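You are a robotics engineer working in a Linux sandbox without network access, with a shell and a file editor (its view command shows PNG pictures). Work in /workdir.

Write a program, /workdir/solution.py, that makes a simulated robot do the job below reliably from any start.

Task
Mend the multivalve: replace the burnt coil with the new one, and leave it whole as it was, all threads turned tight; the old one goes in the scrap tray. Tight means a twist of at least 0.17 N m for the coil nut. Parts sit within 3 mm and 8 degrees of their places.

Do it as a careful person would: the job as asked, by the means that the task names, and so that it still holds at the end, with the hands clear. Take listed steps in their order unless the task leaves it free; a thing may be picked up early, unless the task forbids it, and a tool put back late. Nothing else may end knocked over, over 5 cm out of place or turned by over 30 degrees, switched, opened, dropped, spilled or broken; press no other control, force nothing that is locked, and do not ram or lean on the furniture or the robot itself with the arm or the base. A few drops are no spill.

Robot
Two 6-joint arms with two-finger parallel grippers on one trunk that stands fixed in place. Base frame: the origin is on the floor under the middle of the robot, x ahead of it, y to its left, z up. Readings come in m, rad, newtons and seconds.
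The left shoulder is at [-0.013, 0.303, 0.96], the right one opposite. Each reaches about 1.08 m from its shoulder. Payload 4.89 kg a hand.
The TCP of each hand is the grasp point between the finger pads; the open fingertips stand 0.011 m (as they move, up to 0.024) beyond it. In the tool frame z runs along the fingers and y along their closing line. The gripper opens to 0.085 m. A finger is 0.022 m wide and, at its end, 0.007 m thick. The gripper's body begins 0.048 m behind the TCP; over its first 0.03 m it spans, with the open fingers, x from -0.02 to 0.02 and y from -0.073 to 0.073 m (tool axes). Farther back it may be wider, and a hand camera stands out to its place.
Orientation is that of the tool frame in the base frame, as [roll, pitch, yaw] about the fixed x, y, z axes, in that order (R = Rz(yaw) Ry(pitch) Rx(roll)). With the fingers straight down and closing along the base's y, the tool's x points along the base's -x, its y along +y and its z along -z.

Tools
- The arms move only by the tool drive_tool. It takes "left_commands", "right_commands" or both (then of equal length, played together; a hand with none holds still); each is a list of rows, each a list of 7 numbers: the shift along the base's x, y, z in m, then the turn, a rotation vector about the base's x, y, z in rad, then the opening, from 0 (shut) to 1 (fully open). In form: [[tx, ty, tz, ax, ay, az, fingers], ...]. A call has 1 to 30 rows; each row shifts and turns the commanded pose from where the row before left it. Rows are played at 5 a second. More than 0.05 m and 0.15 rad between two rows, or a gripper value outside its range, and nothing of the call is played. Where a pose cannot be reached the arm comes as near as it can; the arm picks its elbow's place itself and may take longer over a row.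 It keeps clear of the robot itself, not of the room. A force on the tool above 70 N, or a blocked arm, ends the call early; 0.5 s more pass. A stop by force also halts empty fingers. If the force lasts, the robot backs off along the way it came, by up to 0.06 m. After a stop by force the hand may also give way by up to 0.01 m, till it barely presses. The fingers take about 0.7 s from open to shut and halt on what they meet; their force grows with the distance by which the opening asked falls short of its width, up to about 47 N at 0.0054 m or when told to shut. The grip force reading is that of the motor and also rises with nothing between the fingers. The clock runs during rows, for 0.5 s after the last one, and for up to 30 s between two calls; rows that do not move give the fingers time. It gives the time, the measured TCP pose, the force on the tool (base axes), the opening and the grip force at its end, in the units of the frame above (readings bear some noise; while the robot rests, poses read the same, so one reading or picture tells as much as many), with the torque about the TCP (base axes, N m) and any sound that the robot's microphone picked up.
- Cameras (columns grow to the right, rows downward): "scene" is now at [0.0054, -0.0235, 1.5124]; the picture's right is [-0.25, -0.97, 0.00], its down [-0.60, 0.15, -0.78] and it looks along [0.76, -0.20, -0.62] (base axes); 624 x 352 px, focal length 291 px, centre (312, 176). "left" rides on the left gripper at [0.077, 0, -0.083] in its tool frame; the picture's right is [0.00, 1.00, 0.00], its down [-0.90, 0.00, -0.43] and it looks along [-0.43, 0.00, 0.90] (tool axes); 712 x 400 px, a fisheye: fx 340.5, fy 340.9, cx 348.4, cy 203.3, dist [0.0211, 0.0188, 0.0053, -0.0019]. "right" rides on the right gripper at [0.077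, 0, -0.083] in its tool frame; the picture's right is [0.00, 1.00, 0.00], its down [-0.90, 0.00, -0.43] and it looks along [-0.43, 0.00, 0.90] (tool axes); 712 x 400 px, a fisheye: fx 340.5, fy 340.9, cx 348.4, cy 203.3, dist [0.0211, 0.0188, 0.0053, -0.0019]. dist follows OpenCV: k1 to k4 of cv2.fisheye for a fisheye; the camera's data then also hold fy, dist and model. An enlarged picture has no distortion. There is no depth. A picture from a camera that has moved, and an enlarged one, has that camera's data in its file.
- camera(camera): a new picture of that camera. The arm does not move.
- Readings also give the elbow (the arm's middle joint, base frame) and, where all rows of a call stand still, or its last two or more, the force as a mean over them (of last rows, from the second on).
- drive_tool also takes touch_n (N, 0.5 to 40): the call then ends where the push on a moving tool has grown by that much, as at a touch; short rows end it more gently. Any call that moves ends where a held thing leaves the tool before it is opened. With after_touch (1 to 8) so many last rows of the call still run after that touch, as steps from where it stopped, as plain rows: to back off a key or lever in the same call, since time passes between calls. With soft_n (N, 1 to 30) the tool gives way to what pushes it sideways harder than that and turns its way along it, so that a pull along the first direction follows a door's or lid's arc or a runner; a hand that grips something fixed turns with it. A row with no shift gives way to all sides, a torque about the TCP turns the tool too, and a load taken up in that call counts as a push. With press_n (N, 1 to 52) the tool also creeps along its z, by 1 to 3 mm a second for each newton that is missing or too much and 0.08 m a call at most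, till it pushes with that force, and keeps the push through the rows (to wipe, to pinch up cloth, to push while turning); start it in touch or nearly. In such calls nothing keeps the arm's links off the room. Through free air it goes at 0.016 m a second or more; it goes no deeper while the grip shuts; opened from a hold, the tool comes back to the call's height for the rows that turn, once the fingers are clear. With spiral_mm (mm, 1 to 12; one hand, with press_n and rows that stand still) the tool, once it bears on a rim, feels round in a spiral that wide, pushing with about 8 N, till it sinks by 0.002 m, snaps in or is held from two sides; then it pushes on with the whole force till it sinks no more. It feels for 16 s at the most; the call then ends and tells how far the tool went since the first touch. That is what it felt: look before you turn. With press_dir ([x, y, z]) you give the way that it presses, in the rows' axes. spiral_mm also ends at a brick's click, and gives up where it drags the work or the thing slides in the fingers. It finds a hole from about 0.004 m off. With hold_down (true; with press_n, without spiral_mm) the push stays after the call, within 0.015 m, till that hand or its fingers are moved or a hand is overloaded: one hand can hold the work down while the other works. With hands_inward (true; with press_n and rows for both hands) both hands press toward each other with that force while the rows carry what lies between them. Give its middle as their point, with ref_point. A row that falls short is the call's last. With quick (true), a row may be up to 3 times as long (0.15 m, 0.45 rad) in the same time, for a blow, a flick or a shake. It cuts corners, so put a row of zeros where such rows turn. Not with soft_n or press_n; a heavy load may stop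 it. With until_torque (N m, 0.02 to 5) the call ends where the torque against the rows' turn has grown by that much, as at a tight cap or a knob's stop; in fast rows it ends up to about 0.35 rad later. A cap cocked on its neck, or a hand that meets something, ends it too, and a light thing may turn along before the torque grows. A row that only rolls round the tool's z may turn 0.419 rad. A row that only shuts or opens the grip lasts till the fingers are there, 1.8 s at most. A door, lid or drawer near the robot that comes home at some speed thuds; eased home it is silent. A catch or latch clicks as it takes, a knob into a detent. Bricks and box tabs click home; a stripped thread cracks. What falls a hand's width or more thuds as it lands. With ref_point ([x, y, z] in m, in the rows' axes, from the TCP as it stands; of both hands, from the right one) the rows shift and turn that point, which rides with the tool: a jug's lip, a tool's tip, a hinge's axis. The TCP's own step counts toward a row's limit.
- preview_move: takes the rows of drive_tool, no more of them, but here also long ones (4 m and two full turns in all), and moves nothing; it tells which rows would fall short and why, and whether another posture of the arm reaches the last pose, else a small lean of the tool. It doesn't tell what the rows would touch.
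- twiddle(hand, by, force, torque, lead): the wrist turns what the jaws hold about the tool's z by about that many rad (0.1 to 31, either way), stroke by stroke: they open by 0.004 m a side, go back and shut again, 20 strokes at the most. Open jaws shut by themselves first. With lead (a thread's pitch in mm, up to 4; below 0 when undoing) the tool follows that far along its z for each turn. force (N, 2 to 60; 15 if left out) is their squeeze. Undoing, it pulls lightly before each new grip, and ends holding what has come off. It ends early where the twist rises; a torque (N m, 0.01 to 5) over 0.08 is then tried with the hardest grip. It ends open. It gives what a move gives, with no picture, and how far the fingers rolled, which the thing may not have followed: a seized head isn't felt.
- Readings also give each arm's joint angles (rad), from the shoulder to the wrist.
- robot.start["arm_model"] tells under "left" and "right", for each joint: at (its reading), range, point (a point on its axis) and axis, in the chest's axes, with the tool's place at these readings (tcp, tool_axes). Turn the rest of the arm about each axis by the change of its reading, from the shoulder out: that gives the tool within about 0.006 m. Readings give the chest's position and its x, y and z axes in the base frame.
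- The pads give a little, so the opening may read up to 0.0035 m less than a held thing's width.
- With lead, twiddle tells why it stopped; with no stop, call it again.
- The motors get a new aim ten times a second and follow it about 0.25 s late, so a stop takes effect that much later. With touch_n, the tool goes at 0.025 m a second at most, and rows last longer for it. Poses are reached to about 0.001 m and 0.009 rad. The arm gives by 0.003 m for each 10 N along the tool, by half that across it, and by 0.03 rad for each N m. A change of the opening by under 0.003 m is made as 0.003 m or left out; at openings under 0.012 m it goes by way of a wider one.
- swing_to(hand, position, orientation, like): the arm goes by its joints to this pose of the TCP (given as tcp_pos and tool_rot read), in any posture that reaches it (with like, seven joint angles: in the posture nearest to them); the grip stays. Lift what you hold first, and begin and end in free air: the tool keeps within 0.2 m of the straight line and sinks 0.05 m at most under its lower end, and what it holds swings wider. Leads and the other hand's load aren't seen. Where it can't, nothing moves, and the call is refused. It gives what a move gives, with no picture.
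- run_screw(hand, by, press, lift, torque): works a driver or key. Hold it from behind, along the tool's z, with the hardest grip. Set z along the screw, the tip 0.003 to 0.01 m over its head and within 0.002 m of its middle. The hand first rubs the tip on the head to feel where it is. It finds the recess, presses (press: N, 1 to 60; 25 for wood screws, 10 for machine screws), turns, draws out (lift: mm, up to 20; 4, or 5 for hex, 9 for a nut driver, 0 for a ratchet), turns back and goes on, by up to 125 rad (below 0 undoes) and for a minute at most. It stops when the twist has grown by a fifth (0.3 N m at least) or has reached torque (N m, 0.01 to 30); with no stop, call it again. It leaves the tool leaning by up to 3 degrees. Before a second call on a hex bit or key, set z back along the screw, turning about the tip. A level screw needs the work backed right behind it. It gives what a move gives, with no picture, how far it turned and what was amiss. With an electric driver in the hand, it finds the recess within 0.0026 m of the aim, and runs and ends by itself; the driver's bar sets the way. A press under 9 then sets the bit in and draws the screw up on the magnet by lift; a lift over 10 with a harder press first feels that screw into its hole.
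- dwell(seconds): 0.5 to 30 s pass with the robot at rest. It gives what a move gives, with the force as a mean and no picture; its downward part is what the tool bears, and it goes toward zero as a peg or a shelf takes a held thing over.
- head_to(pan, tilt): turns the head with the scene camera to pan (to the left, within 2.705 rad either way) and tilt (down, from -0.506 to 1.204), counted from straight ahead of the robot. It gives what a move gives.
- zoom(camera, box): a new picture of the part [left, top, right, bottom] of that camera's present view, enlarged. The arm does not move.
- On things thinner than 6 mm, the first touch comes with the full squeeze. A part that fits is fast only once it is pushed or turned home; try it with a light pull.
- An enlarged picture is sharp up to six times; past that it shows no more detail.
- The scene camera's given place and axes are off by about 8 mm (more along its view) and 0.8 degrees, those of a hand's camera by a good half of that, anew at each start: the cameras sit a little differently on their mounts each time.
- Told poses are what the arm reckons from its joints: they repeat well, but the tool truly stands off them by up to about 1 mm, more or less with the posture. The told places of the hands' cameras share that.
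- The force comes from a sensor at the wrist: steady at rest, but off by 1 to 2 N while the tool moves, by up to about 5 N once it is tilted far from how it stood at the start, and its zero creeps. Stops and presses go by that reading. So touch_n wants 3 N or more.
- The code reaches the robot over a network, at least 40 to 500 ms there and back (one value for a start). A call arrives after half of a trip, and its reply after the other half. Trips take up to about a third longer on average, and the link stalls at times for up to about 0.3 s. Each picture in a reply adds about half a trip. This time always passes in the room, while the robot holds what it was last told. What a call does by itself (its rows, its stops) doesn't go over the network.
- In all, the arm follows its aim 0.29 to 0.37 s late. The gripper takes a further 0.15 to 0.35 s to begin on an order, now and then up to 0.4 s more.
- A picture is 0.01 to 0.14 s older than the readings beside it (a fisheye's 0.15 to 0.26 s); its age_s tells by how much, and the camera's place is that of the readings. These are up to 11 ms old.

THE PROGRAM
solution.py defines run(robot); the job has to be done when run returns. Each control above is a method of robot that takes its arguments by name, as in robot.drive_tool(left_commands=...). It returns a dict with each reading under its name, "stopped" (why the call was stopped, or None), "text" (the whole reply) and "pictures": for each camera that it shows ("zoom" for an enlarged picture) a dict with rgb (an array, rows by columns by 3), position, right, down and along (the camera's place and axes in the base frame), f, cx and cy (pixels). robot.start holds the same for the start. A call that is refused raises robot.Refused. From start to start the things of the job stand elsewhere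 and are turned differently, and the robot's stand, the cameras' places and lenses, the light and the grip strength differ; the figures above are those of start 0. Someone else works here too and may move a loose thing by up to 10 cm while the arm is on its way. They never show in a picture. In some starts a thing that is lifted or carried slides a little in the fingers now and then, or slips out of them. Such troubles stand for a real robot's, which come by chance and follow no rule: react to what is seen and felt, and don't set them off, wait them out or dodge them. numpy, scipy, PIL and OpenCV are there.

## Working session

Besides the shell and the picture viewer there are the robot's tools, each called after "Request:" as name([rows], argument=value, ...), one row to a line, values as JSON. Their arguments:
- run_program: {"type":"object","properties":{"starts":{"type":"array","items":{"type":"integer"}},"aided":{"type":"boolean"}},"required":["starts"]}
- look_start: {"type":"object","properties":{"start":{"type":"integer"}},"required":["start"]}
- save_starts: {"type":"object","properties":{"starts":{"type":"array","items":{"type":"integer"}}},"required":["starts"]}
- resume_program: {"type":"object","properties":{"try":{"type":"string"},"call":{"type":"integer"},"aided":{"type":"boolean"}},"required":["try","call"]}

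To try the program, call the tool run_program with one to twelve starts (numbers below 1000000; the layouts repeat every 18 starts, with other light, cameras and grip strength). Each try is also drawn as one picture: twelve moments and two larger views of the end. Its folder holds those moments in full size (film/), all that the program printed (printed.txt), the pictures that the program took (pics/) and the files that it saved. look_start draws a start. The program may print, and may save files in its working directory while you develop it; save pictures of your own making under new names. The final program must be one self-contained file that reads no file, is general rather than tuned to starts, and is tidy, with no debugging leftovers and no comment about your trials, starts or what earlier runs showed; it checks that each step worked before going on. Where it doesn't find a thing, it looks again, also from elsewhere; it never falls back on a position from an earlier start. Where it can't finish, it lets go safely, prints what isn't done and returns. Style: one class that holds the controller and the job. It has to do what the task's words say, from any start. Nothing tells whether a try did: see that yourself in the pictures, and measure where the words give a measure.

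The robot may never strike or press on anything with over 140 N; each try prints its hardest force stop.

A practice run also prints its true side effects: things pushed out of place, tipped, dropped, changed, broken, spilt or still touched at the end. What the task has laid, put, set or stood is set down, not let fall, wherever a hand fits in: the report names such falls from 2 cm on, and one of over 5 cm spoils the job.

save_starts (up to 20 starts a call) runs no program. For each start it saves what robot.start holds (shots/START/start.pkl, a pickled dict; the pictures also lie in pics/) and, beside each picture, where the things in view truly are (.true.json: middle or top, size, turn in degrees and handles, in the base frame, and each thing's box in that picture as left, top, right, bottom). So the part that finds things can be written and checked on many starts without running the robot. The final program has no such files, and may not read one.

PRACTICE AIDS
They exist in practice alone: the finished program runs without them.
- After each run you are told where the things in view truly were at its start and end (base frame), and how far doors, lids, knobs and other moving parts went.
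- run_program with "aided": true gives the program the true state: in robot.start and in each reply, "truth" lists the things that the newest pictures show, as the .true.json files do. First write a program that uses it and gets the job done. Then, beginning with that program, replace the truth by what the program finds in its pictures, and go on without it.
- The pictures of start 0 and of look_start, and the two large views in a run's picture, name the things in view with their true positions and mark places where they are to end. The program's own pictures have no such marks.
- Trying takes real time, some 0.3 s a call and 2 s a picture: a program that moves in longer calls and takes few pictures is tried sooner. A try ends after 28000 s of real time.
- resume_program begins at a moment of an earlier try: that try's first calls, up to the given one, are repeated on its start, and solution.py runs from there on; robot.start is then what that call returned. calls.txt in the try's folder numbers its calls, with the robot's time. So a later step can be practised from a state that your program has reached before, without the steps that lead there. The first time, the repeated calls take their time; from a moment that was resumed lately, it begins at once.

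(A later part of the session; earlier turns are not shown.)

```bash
        raise Retry(f'no steady view of the {part.name}')

    def plan_grasp(self, part):
        """The yaw and lean that are in reach, keep clear of things and let the part be stood up."""
        _, middle, axis = self.places[part]
        heading = self.heading(middle)
        if self.on_valve(part) and (axis[2] > .9 or part == NUT):
            return heading, 0.
        if apart(axis, 0) < .15:
            turns, axis = wrap(np.arange(32) * np.pi / 16), np.sign(axis[2]) * UP
        else:
            step = np.pi / 2 if abs(axis[2]) < .3 and part != LID else np.pi
            turns = wrap(np.arctan2(axis[1], axis[0]) - heading + np.arange(0, 6, step))
        yaw, lean = (a.ravel() for a in np.meshgrid(heading + turns, np.arange(-10, 7) * np.pi / 32))
        final, quarters = stance(axis @ tool_axes(yaw, lean))
        regrasps = quarters + (quarters + np.abs(final) > .15)
        cost = 2 * np.abs(lean) + .3 * np.abs(yaw - heading) + (30 if part == LID else .5) * np.abs(final)
        cost += 5 * regrasps * (part != BURNT)
        for bad_yaw, bad_lean in self.failed:
            cost += 20 * np.exp(-(wrap(yaw - bad_yaw, np.pi) / .5)**2 - ((lean - bad_lean) / .4)**2)
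        best = self.best_pose(self.grasp_point(part, yaw, lean), yaw, lean, cost, part)
        return yaw[best], lean[best]

    def grasp_point(self, part, yaw, lean):
        """The TCP that gets the part's middle well between the pads, but keeps their corners off
        what it rests on, both now and when it is set down."""
        def overhang(lean, room):
            lean = np.asarray(lean)[..., None]
            corner = up * np.cos(lean) - across * np.sin(lean) + .011 * np.abs(np.sin(lean))
            return np.maximum(corner - np.asarray(room)[..., None], 0)

        _, middle, axis = self.places[part]
        axes, (across, up) = tool_axes(yaw, lean), HOLDS
        final, quarters = stance(axis @ axes)
        cost = .2 * np.abs(across) - up + 10 * overhang(lean, breadth(part, axis[2]) / 2 - .0015)
        best = np.argmin(cost + 2 * overhang(final, breadth(part, 1 - quarters % 2) / 2 + .002), -1)
        return middle - across[best, None] * axes[..., 0] - (TIPS - up[best, None]) * axes[..., 2]

    def grasp(self, part, yaw, lean, opening=0.):
        _, middle, axis = self.places[part]
        point = self.grasp_point(part, yaw, lean)
        width = breadth(part, round(axis @ level(yaw + np.pi / 2)))
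        self.failed.append((yaw, lean))
        self.open_to(width + .012)
        self.go(point * FLAT + self.tcp * UP, yaw, lean)
        if not self.move(point, pace=.004, touch_n=5):
            self.go(point, yaw, lean)
        elif self.tcp[2] > point[2] + part.height / 4:
            self.move(point + self.HOVER * UP, pace=.01)
            raise Retry(f'the hand met something above the {part.name}')
        self.open_to(opening)
        self.width = self.reading('grip_width')
        if abs(self.width - width) > .0035:
            self.open_to(max(width, self.width) + .012)
            self.move(point + self.HOVER * UP, pace=.01)
            raise Retry(f'the fingers missed the {part.name}')
        self.failed.clear()
        self.spins[part] = self.spins.get(part, 0) - yaw
        self.held = part
        self.load = Pose(1, (middle - self.tcp) @ self.axes * (1, 0, 1), axis @ self.axes)

    def carried(self):
        """The held part's pose in the base frame."""
        return Pose(1, self.tcp + self.axes @ self.load.middle, self.axes @ self.load.axis)

    def holds_upright(self):
        return self.load.axis[2] < -np.cos(.13)

    def check_load(self):
        """Sees how the held part lies in the fingers now."""
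        seen = self.sight(self.held, self.carried(), span=.012, depth=.012, tilt=.05)
        if seen:
            self.load = Pose(seen.score, (seen.middle - self.tcp) @ self.axes, seen.axis @ self.axes)

    def carry(self, middle, yaw):
        """Brings the held part to this place, set square, allowing for any slide on the way."""
        lean = stance(self.load.axis)[0]
        self.travel(middle + .008 * UP - tool_axes(yaw, lean) @ self.load.middle, yaw, lean)
        self.check_load()
        if abs(stance(self.load.axis)[0] - lean) > .3:
            raise Retry('it has turned in the fingers')
        lean = stance(self.load.axis)[0]
        self.go(middle - tool_axes(yaw, lean) @ self.load.middle, yaw, lean)

    def free_spots(self):
        """Places on bare desk for the held part, each with a cost: the best are roomy, near the
        valve, well back from the desk's edge and easy to take it from again."""
        part = self.held
        bare = (self.obstacles() == 0) & ~self.off_desk & (self.past_rim(self.grid) > 0)
        spots, room, edge = (a[::3, ::3] for a in (self.grid, inside(bare) - part.foot, inside(~self.off_desk)))
        cost = 6 * apart(spots, self.valve) + 2 * apart(spots, self.tcp)
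        cost -= 40 * np.minimum(room, .045) + 8 * np.minimum(edge, .15)
        if part != COIL:
            cost += 6 * np.maximum(0, 1 - apart(spots, self.places[COIL].middle) / (.12 + 2 * part.foot))
        usable = (room > .008) & (apart(spots, self.valve) < .42)
        usable &= self.arm(spots + .13 * UP, tool_axes(self.heading(spots), 0))[1] > 0
        if not usable.any():
            raise RuntimeError(f'no room on the desk for the {part.name}')
        return spots[usable], cost[usable]

    def set_down(self, spots, cost):
        """Sets the held part on the best of these spots; returns how it is then seen to lie."""
        part, (lean, quarters) = self.held, stance(self.load.axis)
        turns = np.tile(np.arange(-6, 7) * .4, len(spots))
        middles = np.repeat(spots, 13, 0) + (part.radius if quarters == 1 else part.hang) * UP
        cost, yaw = np.repeat(cost, 13) + .3 * np.abs(turns), self.heading(middles) + turns
        if quarters == 1 and part != BURNT:
            axis = tool_axes(yaw, lean) @ self.load.axis
            next_yaw = np.arctan2(axis[:, 1], axis[:, 0])
            next_point = middles - TIPS * tool_axes(next_yaw, LEANS[0])[..., 2]
            cost += np.minimum(self.pose_cost(next_point, next_yaw, LEANS[0]), 50)
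        best = self.best_pose(middles - tool_axes(yaw, lean) @ self.load.middle, yaw, lean, cost)
        self.carry(middles[best] + .035 * UP, yaw[best])
        if abs(self.lower(.035, 4)) > .006:
            self.heights[apart(self.grid, middles[best]) < part.foot] += .02
            self.move(self.tcp + .035 * UP)
            raise Retry('the spot was not free')
        return self.release()

    def lower(self, drop, force, slow=.006):
        """Goes down to a touch expected after drop; returns how far short of that it came."""
        goal = self.tcp - drop * UP
        if drop <= slow or not self.move(goal + slow * UP, pace=.005, touch_n=force + 1):
            self.move(goal - .007 * UP, pace=.0015, touch_n=force)
        return self.tcp[2] - goal[2]

    def let_go(self, pose):
        part, self.held = self.held, None
        self.places[part] = pose
        self.spins[part] += self.attitude[0]
        self.open_to(self.width + .012)

    def release(self):
        """Lets the part go, rises and returns where it is then seen to be."""
        part = self.held
        self.let_go(self.carried())
        self.move(self.tcp + self.HOVER * UP, pace=.008)
        self.places[part] = self.sight(part, self.places[part], span=.012, tilt=.04) or self.search(part)
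        return self.places[part]

    # ---- Seeing ----

    def eye(self):
        """The hand camera's data at the present pose, without a picture."""
        start, cam = self.robot.start, dict(self.robot.start['pictures'][self.hand])
        turn = self.axes @ Rotation.from_euler('xyz', start[self.hand + '_tool_rot']).as_matrix().T
        cam['position'] = self.tcp + turn @ (cam['position'] - np.array(start[self.hand + '_tcp_pos']))
        return dict(cam, tool=self.axes, **{key: turn @ cam[key] for key in ('right', 'down', 'along')})

    def corrected(self, cam):
        turn = cam['tool'] @ Rotation.from_rotvec(self.mount[3:]).as_matrix() @ cam['tool'].T
        return dict(cam, position=cam['position'] + cam['tool'] @ self.mount[:3],
                    **{key: turn @ cam[key] for key in ('right', 'down', 'along')})

    def picture(self):
        cam = dict(self.robot.camera(camera=self.hand)['pictures'][self.hand], tool=self.axes)
        cam['clear'] = past_fingers(self.corrected(cam), self.tcp, self.axes, self.reading('grip_width'))
        return cam

    def zoom(self, point, reach):
        """An enlarged picture of what lies within reach of the point."""
        eye = self.corrected(self.eye())
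        size = np.array(eye['rgb'].shape[1::-1])
        half = int(np.clip(eye['f'] * reach / np.linalg.norm(point - eye['position']), 60, size[1] / 2))
        u, v = (int(x) for x in np.clip(project(eye, point), half, size - half))
        reply = self.robot.zoom(camera=self.hand, box=[u - half, v - half, u + half, v + half])
        return self.corrected(dict(reply['pictures']['zoom'], tool=self.axes))

    def sight(self, part, guess, span=.025, depth=.005, tilt=.02, axes=None, least=.27):
        """The part's pose from a close look round the guess, or None if it is not there."""
        cam = self.zoom(guess.middle, span + 1.5 * part.radius)
        pose = fit_part(cam, part, guess.middle, span, depth, axes or [guess.axis], tilt)
        return pose if pose.score > least else None

    def lookouts(self, last):
        """Wide pictures from over the place where a thing last was, then from round the valve."""
        heading = self.heading(self.valve)
        stands = [(last, .2, 0), (last, .2, 1.6), (last, .3, -1.6), (self.valve, .3, 0)]
        stands += [(self.valve + .2 * level(heading + side), .3, turn)
                   for side, turn in ((1.6, -.8), (3.1, 2.5), (-1.6, .8))]
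        for centre, height, turn in stands:
            yaw = self.heading(centre) + turn
            over = centre * FLAT + self.valve * UP + .01 * level(yaw)
            choices = self.within_reach(over + np.outer([height, height + .03, .33], UP), yaw)
            self.travel(choices[self.best_pose(choices, np.full(3, yaw), 0, np.arange(3) * .3)], yaw)
            yield self.corrected(self.picture())

    def find_tray(self, reach):
        for cam in self.lookouts(self.tray.middle):
            tray = fit_tray([cam], self.tray.middle, reach)
            if tray.score > .29:
                self.tray = tray
                return
        raise RuntimeError('the scrap tray is nowhere to be seen')

    def search(self, part):
        """Looks for a part that is not where it was, until two views agree on how and where it lies."""
        last = self.places[part].middle
        area = plane(last * FLAT + (self.valve[2] + part.hang) * UP, .4, .002)
        others = [pose.middle for other, pose in self.places.items()
                  if other != part and not self.on_valve(other)]
        sightings = []
        for cam in self.lookouts(last):
            for former in sorted(sightings, key=lambda pose: -pose.score)[:3]:
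                seen = self.sight(part, former, .008, .008, .08, least=.3)
                if seen and np.linalg.norm(seen.middle - former.middle) < .008 \
                        and abs(seen.axis @ former.axis) > .97:
                    self.places[part] = max(seen, former, key=lambda pose: pose.score)
                    return self.places[part]
            guesses = [self.home(part)] * bool(apart(last, self.valve) < .06)
            guesses += rough_poses(cam, part, area, (0, -.035, -.07), any_way()[::2], True)
            rays = []
            for guess in guesses:
                ray = unit(guess.middle - cam['position'])
                if len(rays) < 6 and all(np.linalg.norm(ray - other) > .04 for other in rays):
                    rays.append(ray)
                    seen = self.sight(part, guess, .012, .04, .12, any_way(), .3)
                    if seen and all(apart(seen.middle, other) > .012 for other in others):
                        sightings.append(seen)
                        if seen.score > .42:
                            break
        raise RuntimeError(f'the {part.name} is nowhere to be seen')

    # ---- Keeping clear ----

    def past_rim(self, points):
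        """How far the points lie outside the tray, as seen from above."""
        sides = np.stack([self.tray.axis, np.cross(UP, self.tray.axis)], 1)
        return np.max(np.abs((points - self.tray.middle) @ sides) - TRAY_HALF, -1)

    def obstacles(self, ignored=None):
        """The desk map with the valve, the tray and the parts put in where they are now."""
        heights = np.where(self.past_rim(self.grid) < 0, 0, self.heights)
        heights[np.abs(self.past_rim(self.grid)) < .003] = TRAY_RIM
        things = [(self.valve + .012 * UP, .085), (self.valve + .068 * UP, .06), (self.post + .115 * UP, .007)]
        things += [(pose.middle + breadth(part, pose.axis[2]) / 2 * UP, part.foot)
                   for part, pose in self.places.items() if part not in (ignored, self.held)]
        for top, radius in things:
            under = apart(self.grid, top) < radius
            heights[under] = np.maximum(heights[under], top[2] - self.valve[2])
        return heights

    def clearances(self, ignored=None):
        """Level distances to the nearest thing, for each cm of height."""
        heights = self.obstacles(ignored)
        solids = [heights > max(z - .008, 0) for z in np.arange(30) * .01]
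        return np.array([inside(~solid) - inside(solid) for solid in solids])

    def shoulder(self, hand):
        start = self.robot.start
        return np.add(start['chest position'], start['arm_model'][hand]['point'][0])

    def heading(self, point):
        """The heading of the arm's plane when its wrist is over the point."""
        offset = point - self.shoulder(self.hand)
        aside = np.arcsin(.134 / np.maximum(apart(offset, 0), .134))
        return np.arctan2(offset[..., 1], offset[..., 0]) + (aside if self.hand == 'left' else -aside)

    def arm(self, tcp, axes):
        """Points along the wrist and the forearm's end, and the reach to spare, for tool poses."""
        wrist = tcp - .242 * axes[..., 2]
        left = level(self.heading(wrist) + np.pi / 2)
        back = unit(np.cross(left, axes[..., 2]))
        forearm = wrist + .1 * back + (.134 if self.hand == 'left' else -.134) * left
        inward = self.shoulder(self.hand) - forearm
        wound_up = np.sum(back * axes[..., 0], -1) < np.cos(2.8)
        points = [wrist + .1 * back, (wrist + .1 * back + forearm) / 2, forearm, forearm + .1 * unit(inward)]
        return np.stack(points, -2), .808 - np.linalg.norm(inward, axis=-1) - wound_up

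    def within_reach(self, positions, yaw, lean=0.):
        """The positions, drawn toward the shoulder as far as the arm needs."""
        inward = .002 * unit((self.shoulder(self.hand) - positions) * FLAT)
        spare = self.arm(positions + np.multiply.outer(np.arange(200), inward), tool_axes(yaw, lean))[1]
        return positions + np.argmax(spare > 0, 0)[..., None] * inward

    def crowding(self, layers, tcp, yaw, lean):
        """For each tool pose, how badly the arm and its load come within 2 cm of things."""
        axes = tool_axes(yaw, lean)
        centres = [tcp[:, None] + HAND[:, :3] @ axes.transpose(0, 2, 1), self.arm(tcp, axes)[0]]
        radii = [HAND[:, 3], np.full(4, .052)]
        if self.held:
            rim = (self.held.foot - .012) * level(np.arange(12) * np.pi / 6) * np.resize([1, 1, .3], 12)[:, None]
            centres.append((tcp + axes @ self.load.middle)[:, None] + rim + (.009 - self.held.hang) * UP)
            radii.append(np.full(12, .012))
        offsets, radii = np.hstack(centres) - self.grid[0, 0], np.hstack(radii)
        cells = np.clip(np.rint(offsets[..., :2] / CELL).astype(int), 0, len(self.grid) - 1)
        layer = np.clip(np.rint((offsets[..., 2] - .8 * radii) / .01).astype(int), 0, len(layers) - 1)
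        gaps = layers[layer, cells[..., 0], cells[..., 1]]
        gaps = np.where(radii > .015, np.minimum(gaps, offsets[..., 2]), gaps) - radii
        return np.sum(np.clip(1 - gaps / .02, 0, 3)**2 * np.where(radii > .015, 4, 1), 1)

    def pose_cost(self, tcp, yaw, lean, ignored=None):
        """What speaks against each tool pose, and against leaving it upward."""
        layers = self.clearances(ignored)
        return sum(self.crowding(layers, point, yaw, lean) + 500 * (self.arm(point, tool_axes(yaw, lean))[1] < 0)
                   for point in (tcp, tcp + self.HOVER * UP))

    def best_pose(self, tcp, yaw, lean, cost, ignored=None):
        cost = cost + self.pose_cost(tcp, yaw, lean, ignored)
        if cost.min() > 900:
            raise RuntimeError('the place is out of reach')
        return cost.argmin()

    # ---- Moving ----

    def reading(self, name):
        return np.array(self.readings[f'{self.hand}_{name}'])

    @property
    def tcp(self):
        return self.reading('tcp_pos')

    @property
    def axes(self):
        return Rotation.from_euler('xyz', self.reading('tool_rot')).as_matrix()

    @property
    def attitude(self):
        """The tool's yaw, counted the way the wrist is wound, and its lean."""
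        _, y, z = self.axes.T
        heading = self.heading(self.tcp - .242 * z)
        yaw = heading + wrap(np.arctan2(-y[0], y[1]) - heading)
        return yaw, np.arctan2(z @ level(yaw), -z[2])

    def drive(self, rows, **options):
        """Plays the rows; tells whether a touch or torque that was asked for ended them."""
        stopped = None
        for first in range(0, len(rows), 30):
            commands = [[*map(float, row), self.opening] for row in rows[first:first + 30]]
            self.readings = self.robot.drive_tool(**{self.hand + '_commands': commands}, **options)
            stopped = self.readings['stopped']
            if stopped:
                break
        if stopped and self.held:
            self.readings = self.robot.dwell(seconds=.5)
        if self.held and self.reading('grip_width') < self.width - .005:
            part = self.held
            self.let_go(self.carried())
            self.search(part)
            raise Retry(f'the {part.name} slipped out of the fingers')
        if stopped and not options.keys() & {'touch_n', 'until_torque', 'press_n'}:
            raise Retry(stopped)
        return bool(stopped)

    def open_to(self, width):
        if abs(width / .085 - self.opening) > .03:
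            self.opening = min(float(width / .085), 1.)
            self.drive(np.zeros((2, 6)))

    def move(self, position, yaw=None, lean=0., pace=.025, **options):
        """A straight move at about pace per row; without yaw the orientation stays."""
        shift, start = position - self.tcp, np.array(self.attitude)
        change = np.zeros(2) if yaw is None else (yaw, lean) - start
        done = np.linspace(0, 1, int(np.linalg.norm(shift) / pace + np.linalg.norm(change) / .09) + 2)
        if not options:
            done = np.r_[done**2 * (3 - 2 * done), 1]
        points, attitudes = self.tcp + done[:, None] * shift, (start + done[:, None] * change).T
        if np.linalg.norm(change) > .1:
            points[1:] = self.within_reach(points, *attitudes)[1:]
        frames = tool_axes(*attitudes)
        if yaw is not None:
            frames[0] = self.axes
        turns = Rotation.from_matrix(frames[1:] @ frames[:-1].transpose(0, 2, 1)).as_rotvec()
        return self.drive(np.hstack([np.diff(points, axis=0), turns]), **options)

    def go(self, position, yaw, lean=0.):
        """A straight move through free air that makes sure of its end."""
        for _ in range(2):
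            turn = np.linalg.norm(self.axes - tool_axes(yaw, lean))
            if np.linalg.norm(position - self.tcp) > .0006 or turn > .015:
                self.move(position, yaw, lean)
        if np.linalg.norm(position - self.tcp) > .004:
            raise Retry('the arm fell short of a pose')

    def turn(self, angle, pace, pitch=0., **options):
        """Turns the tool about the vertical, following a right-hand thread of this pitch."""
        pace = pace if apart(self.axes[:, 2], 0) < .015 else min(pace, .13)
        count = int(abs(angle) / pace) + 1
        row = np.array([0, 0, pitch / (2 * np.pi), 0, 0, 1]) * angle / count
        return self.drive([row] * count + [np.zeros(6)], **options)

    def travel(self, position, yaw, lean=0.):
        """Goes up, across and down to the pose, as low as the things on the way allow."""
        layers, lowest = self.clearances(), max(self.tcp[2], position[2])
        line = np.linspace(self.tcp * FLAT, position * FLAT, 24)
        attitudes = np.linspace(self.attitude, (yaw, lean), 24).T
        length = apart(position, self.tcp) + np.ptp(attitudes, axis=1) @ (.1, .2)
        routes = [self.within_reach(line + height * UP, *attitudes)
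                  for height in np.arange(lowest, max(lowest, self.valve[2] + .34) + .01, .015)]
        route = min(routes, key=lambda r: length * self.crowding(layers, r, *attitudes).mean() + .02 * r[0, 2])
        if np.linalg.norm(route[0] - self.tcp) > .005:
            self.move(route[0])
        self.move(route[-1], yaw, lean)
        if self.tcp[2] > position[2] + .005 and self.move(position, pace=.005, touch_n=8):
            self.move(route[-1])
            raise Retry('the hand met something on its way down')
        self.go(position, yaw, lean)

    def rise(self, height):
        """Takes the empty hand straight off what it is at, then up to this height over the desk."""
        self.move(self.tcp + .03 * UP, pace=.008)
        clear = self.tcp * FLAT + max(self.tcp[2], self.valve[2] + height) * UP
        self.move(self.within_reach(clear, *self.attitude))

    def stow(self, hand):
        """Takes an arm up and back, out of the other's way."""
        self.hand = hand
        self.move(self.shoulder(hand) + (.32, 0, .24), 0)


def run(robot):
    Mender(robot).run()
E
cat > dev/x_flip.py <<'E'

def run(robot):
    m = Mender(_Spy2(robot))
    m.attempt('s', m.survey); m.attempt('l', lambda: m.park(LID)); m.find_post()
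    m.attempt('n', lambda: m.park(NUT)); m.attempt('c', lambda: m.park(COLLAR))
    for part in (COLLAR, COIL):
        _log('FLIP', part.name)
        m.places[part] = m.places[part]._replace(axis=-m.places[part].axis)
        m.attempt('flip', lambda: m.park(part))
        m.approach(part)
        for t in (-2.1, 0, 2.1):
            m.go(m.tcp, m.heading(m.tcp) + t); m.sight(part, m.places[part], span=.004)
E
sh dev/build.sh dev/x_flip.py
```

```text
1169 solution.py
```

Request:
run_program(starts=[1,7], aided=true)

```text
start 1: the program ran to its end; ended at 472 s after 254 calls; force stops 0; side effects: none; picture: runs/015_start1/film.png
truly, at the start (base frame, m): coil middle [0.888, 0.186, 0.778], turned -142.0 degrees; sealing collar middle [0.778, 0.364, 0.866], turned -42.0 degrees; coil nut middle [0.778, 0.364, 0.877], turned -141.0 degrees; housing lid middle [0.79, 0.353, 0.865], turned -42.0 degrees; burnt coil middle [0.778, 0.364, 0.846], turned -42.0 degrees; scrap top [0.708, 0.546, 0.767], turned -39.0 degrees; next turn key middle [0.464, 0.561, 0.79], slid to -0.0 (shut 0.0, open 0.003); back turn key middle [0.43, 0.592, 0.79], slid to -0.0 (shut 0.0, open 0.003); turn call box middle [0.451, 0.573, 0.775], turned -42.0 degrees; duster middle [0.607, 0.41, 0.775], its own corners [[0.596, 0.475, 0.766], [0.587, 0.469, 0.772], [0.568, 0.47, 0.773], [0.593, 0.475, 0.784]], 29% lying open
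truly, at the end (base frame, m): 
truly, parts that move: next turn key slides from 0 (shut) to 3 (open) mm: -0 at the start, -0 to -0 on the way, -0 at the end; back turn key slides from 0 (shut) to 3 (open) mm: -0 at the start, -0 to -0 on the way, -0 at the end; till cash key slides from 0 (shut) to 3 (open) mm: -0 at the start, -0 to -0 on the way, -0 at the end; till total key slides from 0 (shut) to 3 (open) mm: -0 at the start, -0 to -0 on the way, -0 at the end; till void key slides from 0 (shut) to 3 (open) mm: -0 at the start, -0 to -0 on the way, -0 at the end; till no sale key slides from 0 (shut) to 3 (open) mm: -0 at the start, -0 to -0 on the way, -0 at the end

start 7: the program ran to its end; ended at 814 s after 344 calls; force stops 0; side effects: none; picture: runs/015_start7/film.png
truly, at the start (base frame, m): coil middle [0.78, -0.442, 0.772], turned -77.0 degrees; housing lid middle [0.812, -0.303, 0.859], turned -86.0 degrees; scrap top [0.888, -0.107, 0.761], turned -83.0 degrees; next turn key middle [0.725, 0.074, 0.784], slid to -0.0 (shut 0.0, open 0.003); back turn key middle [0.722, 0.12, 0.784], slid to -0.0 (shut 0.0, open 0.003); multivalve middle [0.812, -0.303, 0.814], turned -86.0 degrees; turn call box middle [0.724, 0.092, 0.769], turned -86.0 degrees; quotation sheet middle [0.92, -0.717, 0.989], its own corners [[0.998, -0.552, 0.988], [0.791, -0.588, 0.989], [0.842, -0.881, 0.989], [1.049, -0.845, 0.989]], 100% lying open
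truly, at the end (base frame, m): 
truly, parts that move: next turn key slides from 0 (shut) to 3 (open) mm: -0 at the start, -0 to -0 on the way, -0 at the end; back turn key slides from 0 (shut) to 3 (open) mm: -0 at the start, -0 to -0 on the way, -0 at the end; till cash key slides from 0 (shut) to 3 (open) mm: -0 at the start, -0 to -0 on the way, -0 at the end; till total key slides from 0 (shut) to 3 (open) mm: -0 at the start, -0 to -0 on the way, -0 at the end; till void key slides from 0 (shut) to 3 (open) mm: -0 at the start, -0 to -0 on the way, -0 at the end
```

```bash
cd /workdir && cat src/a_vision.py
```

```text
"""Mends the multivalve: swaps its burnt coil for the new one, with one arm and its hand camera.

Lengths are in m, angles in rad. The tool's orientation is given as (yaw, lean): it points
straight down at lean 0, and its fingertips swing toward the heading `yaw` as lean grows.
"""
from collections import namedtuple

import cv2
import numpy as np
from scipy.optimize import least_squares
from scipy.spatial.transform import Rotation

UP = np.array([0., 0., 1.])
FLAT = np.array([1., 1., 0.])

# A part is a body of revolution. radius, height: the cylinder that is gripped. foot: its widest
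# radius. hang: from that cylinder's middle to the underside. seat: the underside's height over
# the desk when fitted. top, underside: the round edges seen from that end, as (radius, depth).
# colour: hue, its tolerance, least and most saturation, least and most value.
Part = namedtuple('Part', 'name radius height foot hang seat top underside colour')
KNOB_EDGES = ((.0135, 0), (.015, .0015), (.015, .0163))
COLLAR_EDGES = ((.00835, 0), (.007, .00135), (.0135, 0), (.0145, .001), (.0145, .009))
COIL_EDGES = ((.00835, 0), (.007, .00135), (.015, 0), (.016, .001), (.01615, .005), (.016, .0297))
LID = Part('lid', .015, .0163, .058, .0722, .062, KNOB_EDGES, KNOB_EDGES, (0, 180, 0, .45, 0, .75))
NUT = Part('nut', .0125, .012, .0125, .006, .107,
           ((.00435, 0), (.0115, 0), (.0125, .001), (.0125, .012)),
           ((.00435, .001), (.00535, 0), (.0125, 0), (.0125, .011)), (45, 27, .15, 1, .15, 1))
COLLAR = Part('collar', .0145, .009, .0145, .0045, .098, COLLAR_EDGES, COLLAR_EDGES, (0, 180, 0, .3, .3, 1))
COIL = Part('new coil', .016, .03, .016, .015, .068, COIL_EDGES, COIL_EDGES, (225, 35, .27, 1, .1, 1))
BURNT = COIL._replace(name='burnt coil', colour=(0, 180, 0, .62, 0, .55))
Pose = namedtuple('Pose', 'score middle axis')

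PITCH = .00125            # of the coil nut's thread
TIGHT = .3                # N m aimed at; the job asks for 0.17
LID_TOP = .126            # over the desk, with the lid on
TRAY_HALF = (.054, .044)  # of the tray's rim
TRAY_RIM, TRAY_FLOOR = .025, .004
CELL = .005               # of the desk map
TALL = .27                # what is not known to be lower counts as this tall
TIPS = .0238              # fingertips beyond the TCP when holding a part
LEANS = (-1.05, .66)      # how far the hand can lean over the desk; its camera limits one way
HOLDS = np.mgrid[-.008:.0085:.001, -.003:.0042:.0005].reshape(2, -1)  # across and up the pads

# Spheres (x, y, z in the tool frame, radius) round the fingers, gripper, camera and wrist.
HAND = np.array([(0, .027, .01, .01), (0, -.027, .01, .01), (0, .036, -.022, .014),
                 (0, -.036, -.022, .014), (0, .045, -.062, .022), (0, -.045, -.062, .022),
                 (0, 0, -.085, .036), (0, 0, -.13, .04), (0, 0, -.18, .044), (0, 0, -.242, .052),
                 (.077, 0, -.087, .02), (.055, 0, -.115, .02)])
# Corners of a finger's pad and of its links, counted from the tip of its gripping face.
FINGER = np.array([[(.012, -.001, .002), (.012, .009, .002), (.012, -.001, -.045), (.012, .019, -.04)],
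                   [(.014, .001, -.042), (.014, .021, -.042), (.02, .001, -.075), (.021, .042, -.072)]])


def unit(v):
    return v / (np.linalg.norm(v, axis=-1, keepdims=True) + 1e-12)


def wrap(angle, period=2 * np.pi):
    return (angle + period / 2) % period - period / 2


def level(angle):
    """The level unit vector with this heading."""
    return np.stack([np.cos(angle), np.sin(angle), 0 * angle], -1)


def apart(a, b):
    """Distance as seen from above."""
    return np.linalg.norm((a - b)[..., :2], axis=-1)


def tool_axes(yaw, lean):
    """The tool's x, y and z as columns."""
    yaw, lean = np.broadcast_arrays(yaw, lean)
    ahead, c, s = level(yaw), np.cos(lean)[..., None], np.sin(lean)[..., None]
    return np.stack([-c * ahead - s * UP, level(yaw + np.pi / 2), s * ahead - c * UP], -1)


def any_way():
    """Axes spread over all the ways in which a part may stand, lean or lie."""
    return [np.cos(tilt) * UP + np.sin(tilt) * level(step * index) for tilt, step, count in
            ((0, 0., 1), (.55, 1.05, 6), (1.05, .63, 10), (1.57, .39, 8)) for index in range(count)]


def breadth(part, cosine):
    """The part's size along a line that makes this cosine with its axis."""
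    cosine = np.abs(cosine)
    sine = np.sqrt(np.maximum(1 - cosine**2, 0))
    return (cosine > .15) * cosine * part.height + (sine > .15) * sine * 2 * part.radius


def stance(axis):
    """For a held part's axis in the tool frame: the lean that sets it down as nearly upright as
    the hand can, and the quarter turns by which it is then off upright."""
    quarters = np.array([0, 1, -1, 2])
    leans = wrap(np.arctan2(-axis[..., :1], -axis[..., 2:]) - quarters * np.pi / 2)
    best = np.argmax((leans > LEANS[0]) & (leans < LEANS[1]), -1)
    lean = np.take_along_axis(leans, best[..., None], -1)[..., 0]
    endwise = np.abs(axis[..., 1]) > .7
    return lean * (np.abs(lean) > .02) * ~endwise, np.where(endwise, 1, np.abs(quarters[best]))


def plane(centre, reach, step):
    """A level square grid of points round centre."""
    ticks = np.arange(-round(reach / step), round(reach / step) + 1) * step
    return centre + np.stack(np.meshgrid(ticks, ticks, [0.], indexing='ij'), -1)[:, :, 0]


def project(cam, points):
    d = points - cam['position']
    x, y, z = d @ cam['right'], d @ cam['down'], d @ cam['along']
    if cam.get('model') == 'fisheye':
        r = np.hypot(x, y) + 1e-12
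        t = np.arctan2(r, z)
        scale = t * np.polyval(np.r_[cam['dist'][::-1], 1], t * t) / r
    else:
        scale = 1 / np.maximum(z, 1e-6)
    return np.stack([cam['cx'] + cam['f'] * scale * x,
                     cam['cy'] + cam.get('fy', cam['f']) * scale * y], -1)


def sample(image, pixels):
    """The image's values at a two-dimensional array of pixels; 0 outside it."""
    return cv2.remap(image, pixels.astype(np.float32), None, cv2.INTER_LINEAR)


def hsv(rgb):
    return cv2.cvtColor(cv2.GaussianBlur(rgb, (0, 0), 1).astype(np.float32) / 255, cv2.COLOR_RGB2HSV)


def coloured(rgb, hue, tolerance, palest, deepest, darkest=0, brightest=1):
    h, s, v = cv2.split(hsv(rgb))
    return np.float32((np.abs(wrap(h - hue, 360)) <= tolerance)
                      & (s >= palest) & (s <= deepest) & (v >= darkest) & (v <= brightest))


def edge_field(rgb):
    """Edges of about equal weight, as cosine and sine of twice their normal's angle."""
    image = cv2.GaussianBlur(np.sqrt(rgb.astype(np.float32)) * 2, (0, 0), 1)
    gx, gy = cv2.Sobel(image, -1, 1, 0), cv2.Sobel(image, -1, 0, 1)
    c, s = (gx * gx - gy * gy).mean(2), (2 * gx * gy).mean(2)
    return np.dstack([c, s]) / (cv2.dilate(np.hypot(c, s), np.ones((5, 5))) + 2.25)[..., None]


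def past_fingers(cam, tcp, axes, width):
    """1 where the picture shows the room, 0 on the hand's own fingers and on its border."""
    clear = np.zeros(cam['rgb'].shape[:2], np.float32)
    clear[6:-6, 6:-6] = 1
    for piece in FINGER + (0, width / 2, .025 - 1.9 * width**2):
        for corners in (piece, piece * (1, -1, 1)):
            pixels = project(cam, tcp + np.vstack([corners, corners * (-1, 1, 1)]) @ axes.T)
            cv2.fillConvexPoly(clear, cv2.convexHull(pixels.astype(np.int32)), 0)
    return clear


def peaks(score, size, least):
    """Indices of the local maxima, best first."""
    found = np.argwhere((score == cv2.dilate(score, np.ones((size, size)))) & (score > least))
    return sorted(map(tuple, found), key=lambda i: -score[i])


def outline_score(cam, field, part, middles, axes, count=32):
    """How well the part's outline lies on the picture's edges, for each of many poses."""
    view = cam['position'] - middles
    along = np.sum(view * axes, -1, keepdims=True)
    side = view - along * axes
    aside = np.linalg.norm(side, axis=1, keepdims=True) + 1e-9
    slant, limb = np.arctan2(aside, np.abs(along)), np.arccos(np.minimum(part.radius / aside, 1))
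    axes = np.where(along < 0, -axes, axes)
    frame = np.stack([unit(side), np.cross(axes, unit(side)), axes], 1)
    half = count // 2
    edges = np.where(along[..., None] < 0, part.underside, part.top).transpose(1, 2, 0)[..., None]
    lines = [(r, d, np.arange(count) * 2 * np.pi / count, .15 + .85 * np.cos(slant)) if d.max() < .003
             else (r, d, limb * np.linspace(-.9, .9, half), .7 * limb) for r, d in edges]
    lines.append((part.radius, np.linspace(.15, .9, half) * part.height, limb * np.resize([-1, 1], half),
                  np.sin(slant) * part.height / part.radius))
    radius, depth, angle, weight = np.concatenate([np.broadcast_arrays(*line) for line in lines], 2)
    c, s = np.cos(angle), np.sin(angle)
    points = np.stack([radius * c, radius * s, part.height / 2 - depth], -1) @ frame + middles[:, None]
    tangents = np.stack([-s, c, 0 * c], -1)
    tangents[:, -half:] = UP
    pixels = project(cam, points)
    tx, ty = np.moveaxis(unit(project(cam, points + 1e-4 * tangents @ frame) - pixels), -1, 0)
    seen = sample(field, pixels)
    return np.average(seen[..., 0] * (ty * ty - tx * tx) - seen[..., 1] * 2 * tx * ty, 1, weight)


def rough_poses(cam, part, grid, depths, axes, by_colour=False):
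    """Likely poses of the part, best first, on the lines of sight through the grid's points."""
    step = grid[1, 0, 0] - grid[0, 0, 0]
    pixel = np.linalg.norm(grid.mean((0, 1)) - cam['position']) / cam['f']
    field = edge_field(cam['rgb']) * np.atleast_3d(cam.get('clear', 1))
    field = cv2.GaussianBlur(field.astype(np.float32), (0, 0), step / pixel / 2)
    tried = np.ones(grid.shape[:2], bool)
    if by_colour:
        maps = np.dstack([coloured(cam['rgb'], *part.colour), np.linalg.norm(field, axis=2)])
        share = sample(cv2.GaussianBlur(maps, (0, 0), part.radius / pixel / 2), project(cam, grid))
        tried = (share[..., 0] > .35) & (share[..., 1] > .07)
    found = []
    for depth in depths if tried.any() else ():
        middles = grid + depth * unit(grid - cam['position'])
        batches = np.array_split(middles[tried], tried.sum() // 2000 + 1)
        for axis in axes:
            score = np.zeros(tried.shape, np.float32)
            score[tried] = np.hstack([outline_score(cam, field, part, b, axis, 20) for b in batches])
            found += [Pose(score[i], middles[i], axis) for i in peaks(score, 5, 0)[:6]]
    return sorted(found, key=lambda pose: -pose.score)


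def has_colour(cam, part, middle):
    """Whether what is seen there has the part's colour, and is blue only if that is the new coil."""
    pixels = project(cam, middle + .75 * part.radius * level(np.arange(24) * np.pi / 12)[None])
    own, blue = (sample(coloured(cam['rgb'], *p.colour), pixels).mean() > .4 for p in (part, COIL))
    return own and blue == (part == COIL)


def fit_part(cam, part, guess, span, depth, axes, tilt):
    """The part's best pose within span of guess sideways and depth along the line of sight."""
    distance = np.linalg.norm(guess - cam['position'])
    pixel = distance / cam['f']
    step = max(.0008 if len(axes) == 1 else .0014, 2.5 * pixel, span / 35)
    layer = distance * step / part.radius
    depths = np.arange(-round(depth / layer), round(depth / layer) + 1) * layer
    sharp = edge_field(cam['rgb'])
    fields = [cv2.GaussianBlur(sharp, (0, 0), blur) for blur in np.geomspace(.4 * step / pixel, .7, 4)]
    random = np.random.default_rng(0)
    found = [Pose(0, guess, UP)]
    for _, middle, axis in rough_poses(cam, part, plane(guess, span, step), depths, axes)[:4]:
        ray = unit(middle - cam['position'])
        for sign in (1, -1) if part.top != part.underside else (1,):
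            mean, spread = np.r_[middle, sign * axis], np.zeros((6, 6))
            spread[:3, :3] = step**2 / 2 * np.eye(3) + min(depth, layer)**2 * np.outer(ray, ray)
            spread[3:, 3:] = tilt**2 * (np.eye(3) - np.outer(axis, axis))
            for field in [field for field in fields for _ in range(4)]:
                poses = random.multivariate_normal(mean, spread, 200, check_valid='ignore')
                scores = outline_score(cam, field, part, poses[:, :3], unit(poses[:, 3:]))
                best = poses[np.argsort(-scores)[:25]] - mean
                mean, spread = mean + best.mean(0), .25 * spread + .75 * best.T @ best / len(best)
            if abs((mean[2] - guess[2]) / ray[2]) < depth + .012:
                score = outline_score(cam, fields[-1], part, mean[None, :3], unit(mean[3:]), 64)[0]
                found.append(Pose(score - .02 * (sign < 0), mean[:3], unit(mean[3:])))
    found.sort(key=lambda pose: -pose.score)
    return next(pose for pose in found if pose.score <= 0 or has_colour(cam, part, pose.middle))


def valve_places(cam, centre, reach):
    """Places, best first, that look like a green base plate with the housing standing on it."""
    h, s, _ = cv2.split(hsv(cam['rgb']))
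    green = (np.abs(h - 145) < 45) * np.clip(s * 8 - 1.2, 0, 1)
    grid = plane(centre, reach, .01)
    tried = cv2.blur(sample(green, project(cam, grid)), (15, 15)) > .08
    if not tried.any():
        return []
    local = plane(0 * UP, .11, .01).reshape(-1, 3)
    seen = sample(green, project(cam, grid[tried][:, None] + local))
    shadow = (grid[tried] - cam['position']) * FLAT * .11 / (cam['position'][2] - centre[2] - .11)
    along = np.clip(shadow @ local.T / (np.sum(shadow**2, 1)[:, None] + 1e-9), 0, 1)
    gap = np.linalg.norm(local - along[..., None] * shadow[:, None], axis=-1)

    def share(region):
        return (seen * region).sum(1) / (region.sum(1) + 5)

    margins = [np.maximum(np.abs(local @ axis) - .08, np.abs(local @ np.cross(UP, axis)) - .07)
               for axis in level(np.arange(12) * np.pi / 12)]
    plates = [share((m < 0) & (gap > .06)) - 2 * share((m > .008) & (gap > .06)) for m in margins]
    score = np.zeros(tried.shape, np.float32)
    score[tried] = np.max(plates, 0) - share(gap < .045)
    return [grid[i] for i in peaks(score, 15, .15)]


def fit_tray(cams, centre, reach):
    """The red rectangular rim, with its floor below, that fits all the pictures best round centre."""
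    grid = plane(centre, reach, .002)
    field, red, weight = 0, 0, 0
    for cam in cams:
        for depth in (0, TRAY_RIM - TRAY_FLOOR / 2):
            pixels = project(cam, grid - depth * UP)
            flat, clear = sample(cam['rgb'], pixels), sample(cam['clear'], pixels)
            field += cv2.GaussianBlur(edge_field(flat) * clear[..., None], (0, 0), .8)
            red += coloured(flat, 0, 18, .3, 1) * clear
            weight += clear
    field, red = field / np.maximum(weight, len(cams) + 1)[..., None], red / (weight + .01)
    local = plane(0 * UP, .076, .002)

    def mean(image, region):
        return cv2.filter2D(image, -1, region / region.sum())

    found = []
    long, short = TRAY_HALF
    for yaw in np.arange(30) * np.pi / 30:
        a, b = local @ level(yaw), local @ level(yaw + np.pi / 2)
        edges = field @ np.float32([np.cos(2 * yaw), -np.sin(2 * yaw)])
        sides = [mean(edges, (abs(b - at) < .0015) & (abs(a) < long - .006)) for at in (-short, short)]
        sides += [mean(-edges, (abs(a - at) < .0015) & (abs(b) < short - .006)) for at in (-long, long)]
        inside = mean(red, (abs(a) < long - .004) & (abs(b) < short - .004))
        score = (np.mean(sides, 0) + np.min(sides, 0)) / 2 * np.minimum(inside / .8, 1)**2
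        found.append(Pose(score.max(), grid.reshape(-1, 3)[score.argmax()], level(yaw)))
    return max(found, key=lambda pose: pose.score)


def height_bounds(cam, grid):
    """For each point of the desk, the height above which the picture shows bare wood behind."""
    wood = sample(hsv(cam['rgb']), project(cam, plane(grid.mean((0, 1)), .25, .005))).reshape(-1, 3)
    wood = wood[(wood[:, 1] > .2) & (wood[:, 2] > .15)]
    heights = np.full(grid.shape[:2], TALL, np.float32)
    if len(wood) < 1000:
        return heights
    alike = np.abs(wrap(wood[:, :1] - np.arange(360), 360)) < 5
    hue = alike.sum(0).argmax()
    _, saturation, value = np.median(wood[alike[:, hue]], 0)
    mask = coloured(cam['rgb'], hue, 8, .55 * saturation, 1, .5 * value)
    mask = cv2.morphologyEx(mask, cv2.MORPH_OPEN, np.ones((5, 5)))
    for height in np.linspace(.26, 0, 14):
        if grid[0, 0, 2] + height < cam['position'][2] - .03:
            heights[sample(mask, project(cam, grid + height * UP)) > .5] = height
    return heights


def inside(mask):
    """For each cell of a desk map, its distance from the nearest cell outside the mask."""
    return np.minimum(cv2.distanceTransform(np.uint8(mask), cv2.DIST_L2, 5) * CELL, 1)


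def before_desk(grid, bare):
    """The cells between the robot and the front edge of the desk, of which some were seen bare."""
    def hull(cells):
        corners = cv2.convexHull(np.int32(cells[:, ::-1]))
        return cv2.fillConvexPoly(np.zeros(bare.shape, np.uint8), corners, 1) > 0

    _, labels, stats, _ = cv2.connectedComponentsWithStats(np.uint8(inside(bare) > .012))
    desk = np.argwhere(labels == 1 + stats[1:, cv2.CC_STAT_AREA].argmax())
    beside_robot = (np.array([[0, -2], [0, 2]]) - grid[0, 0, :2]) / CELL
    return hull(np.vstack([desk, beside_robot])) & ~hull(desk)
```

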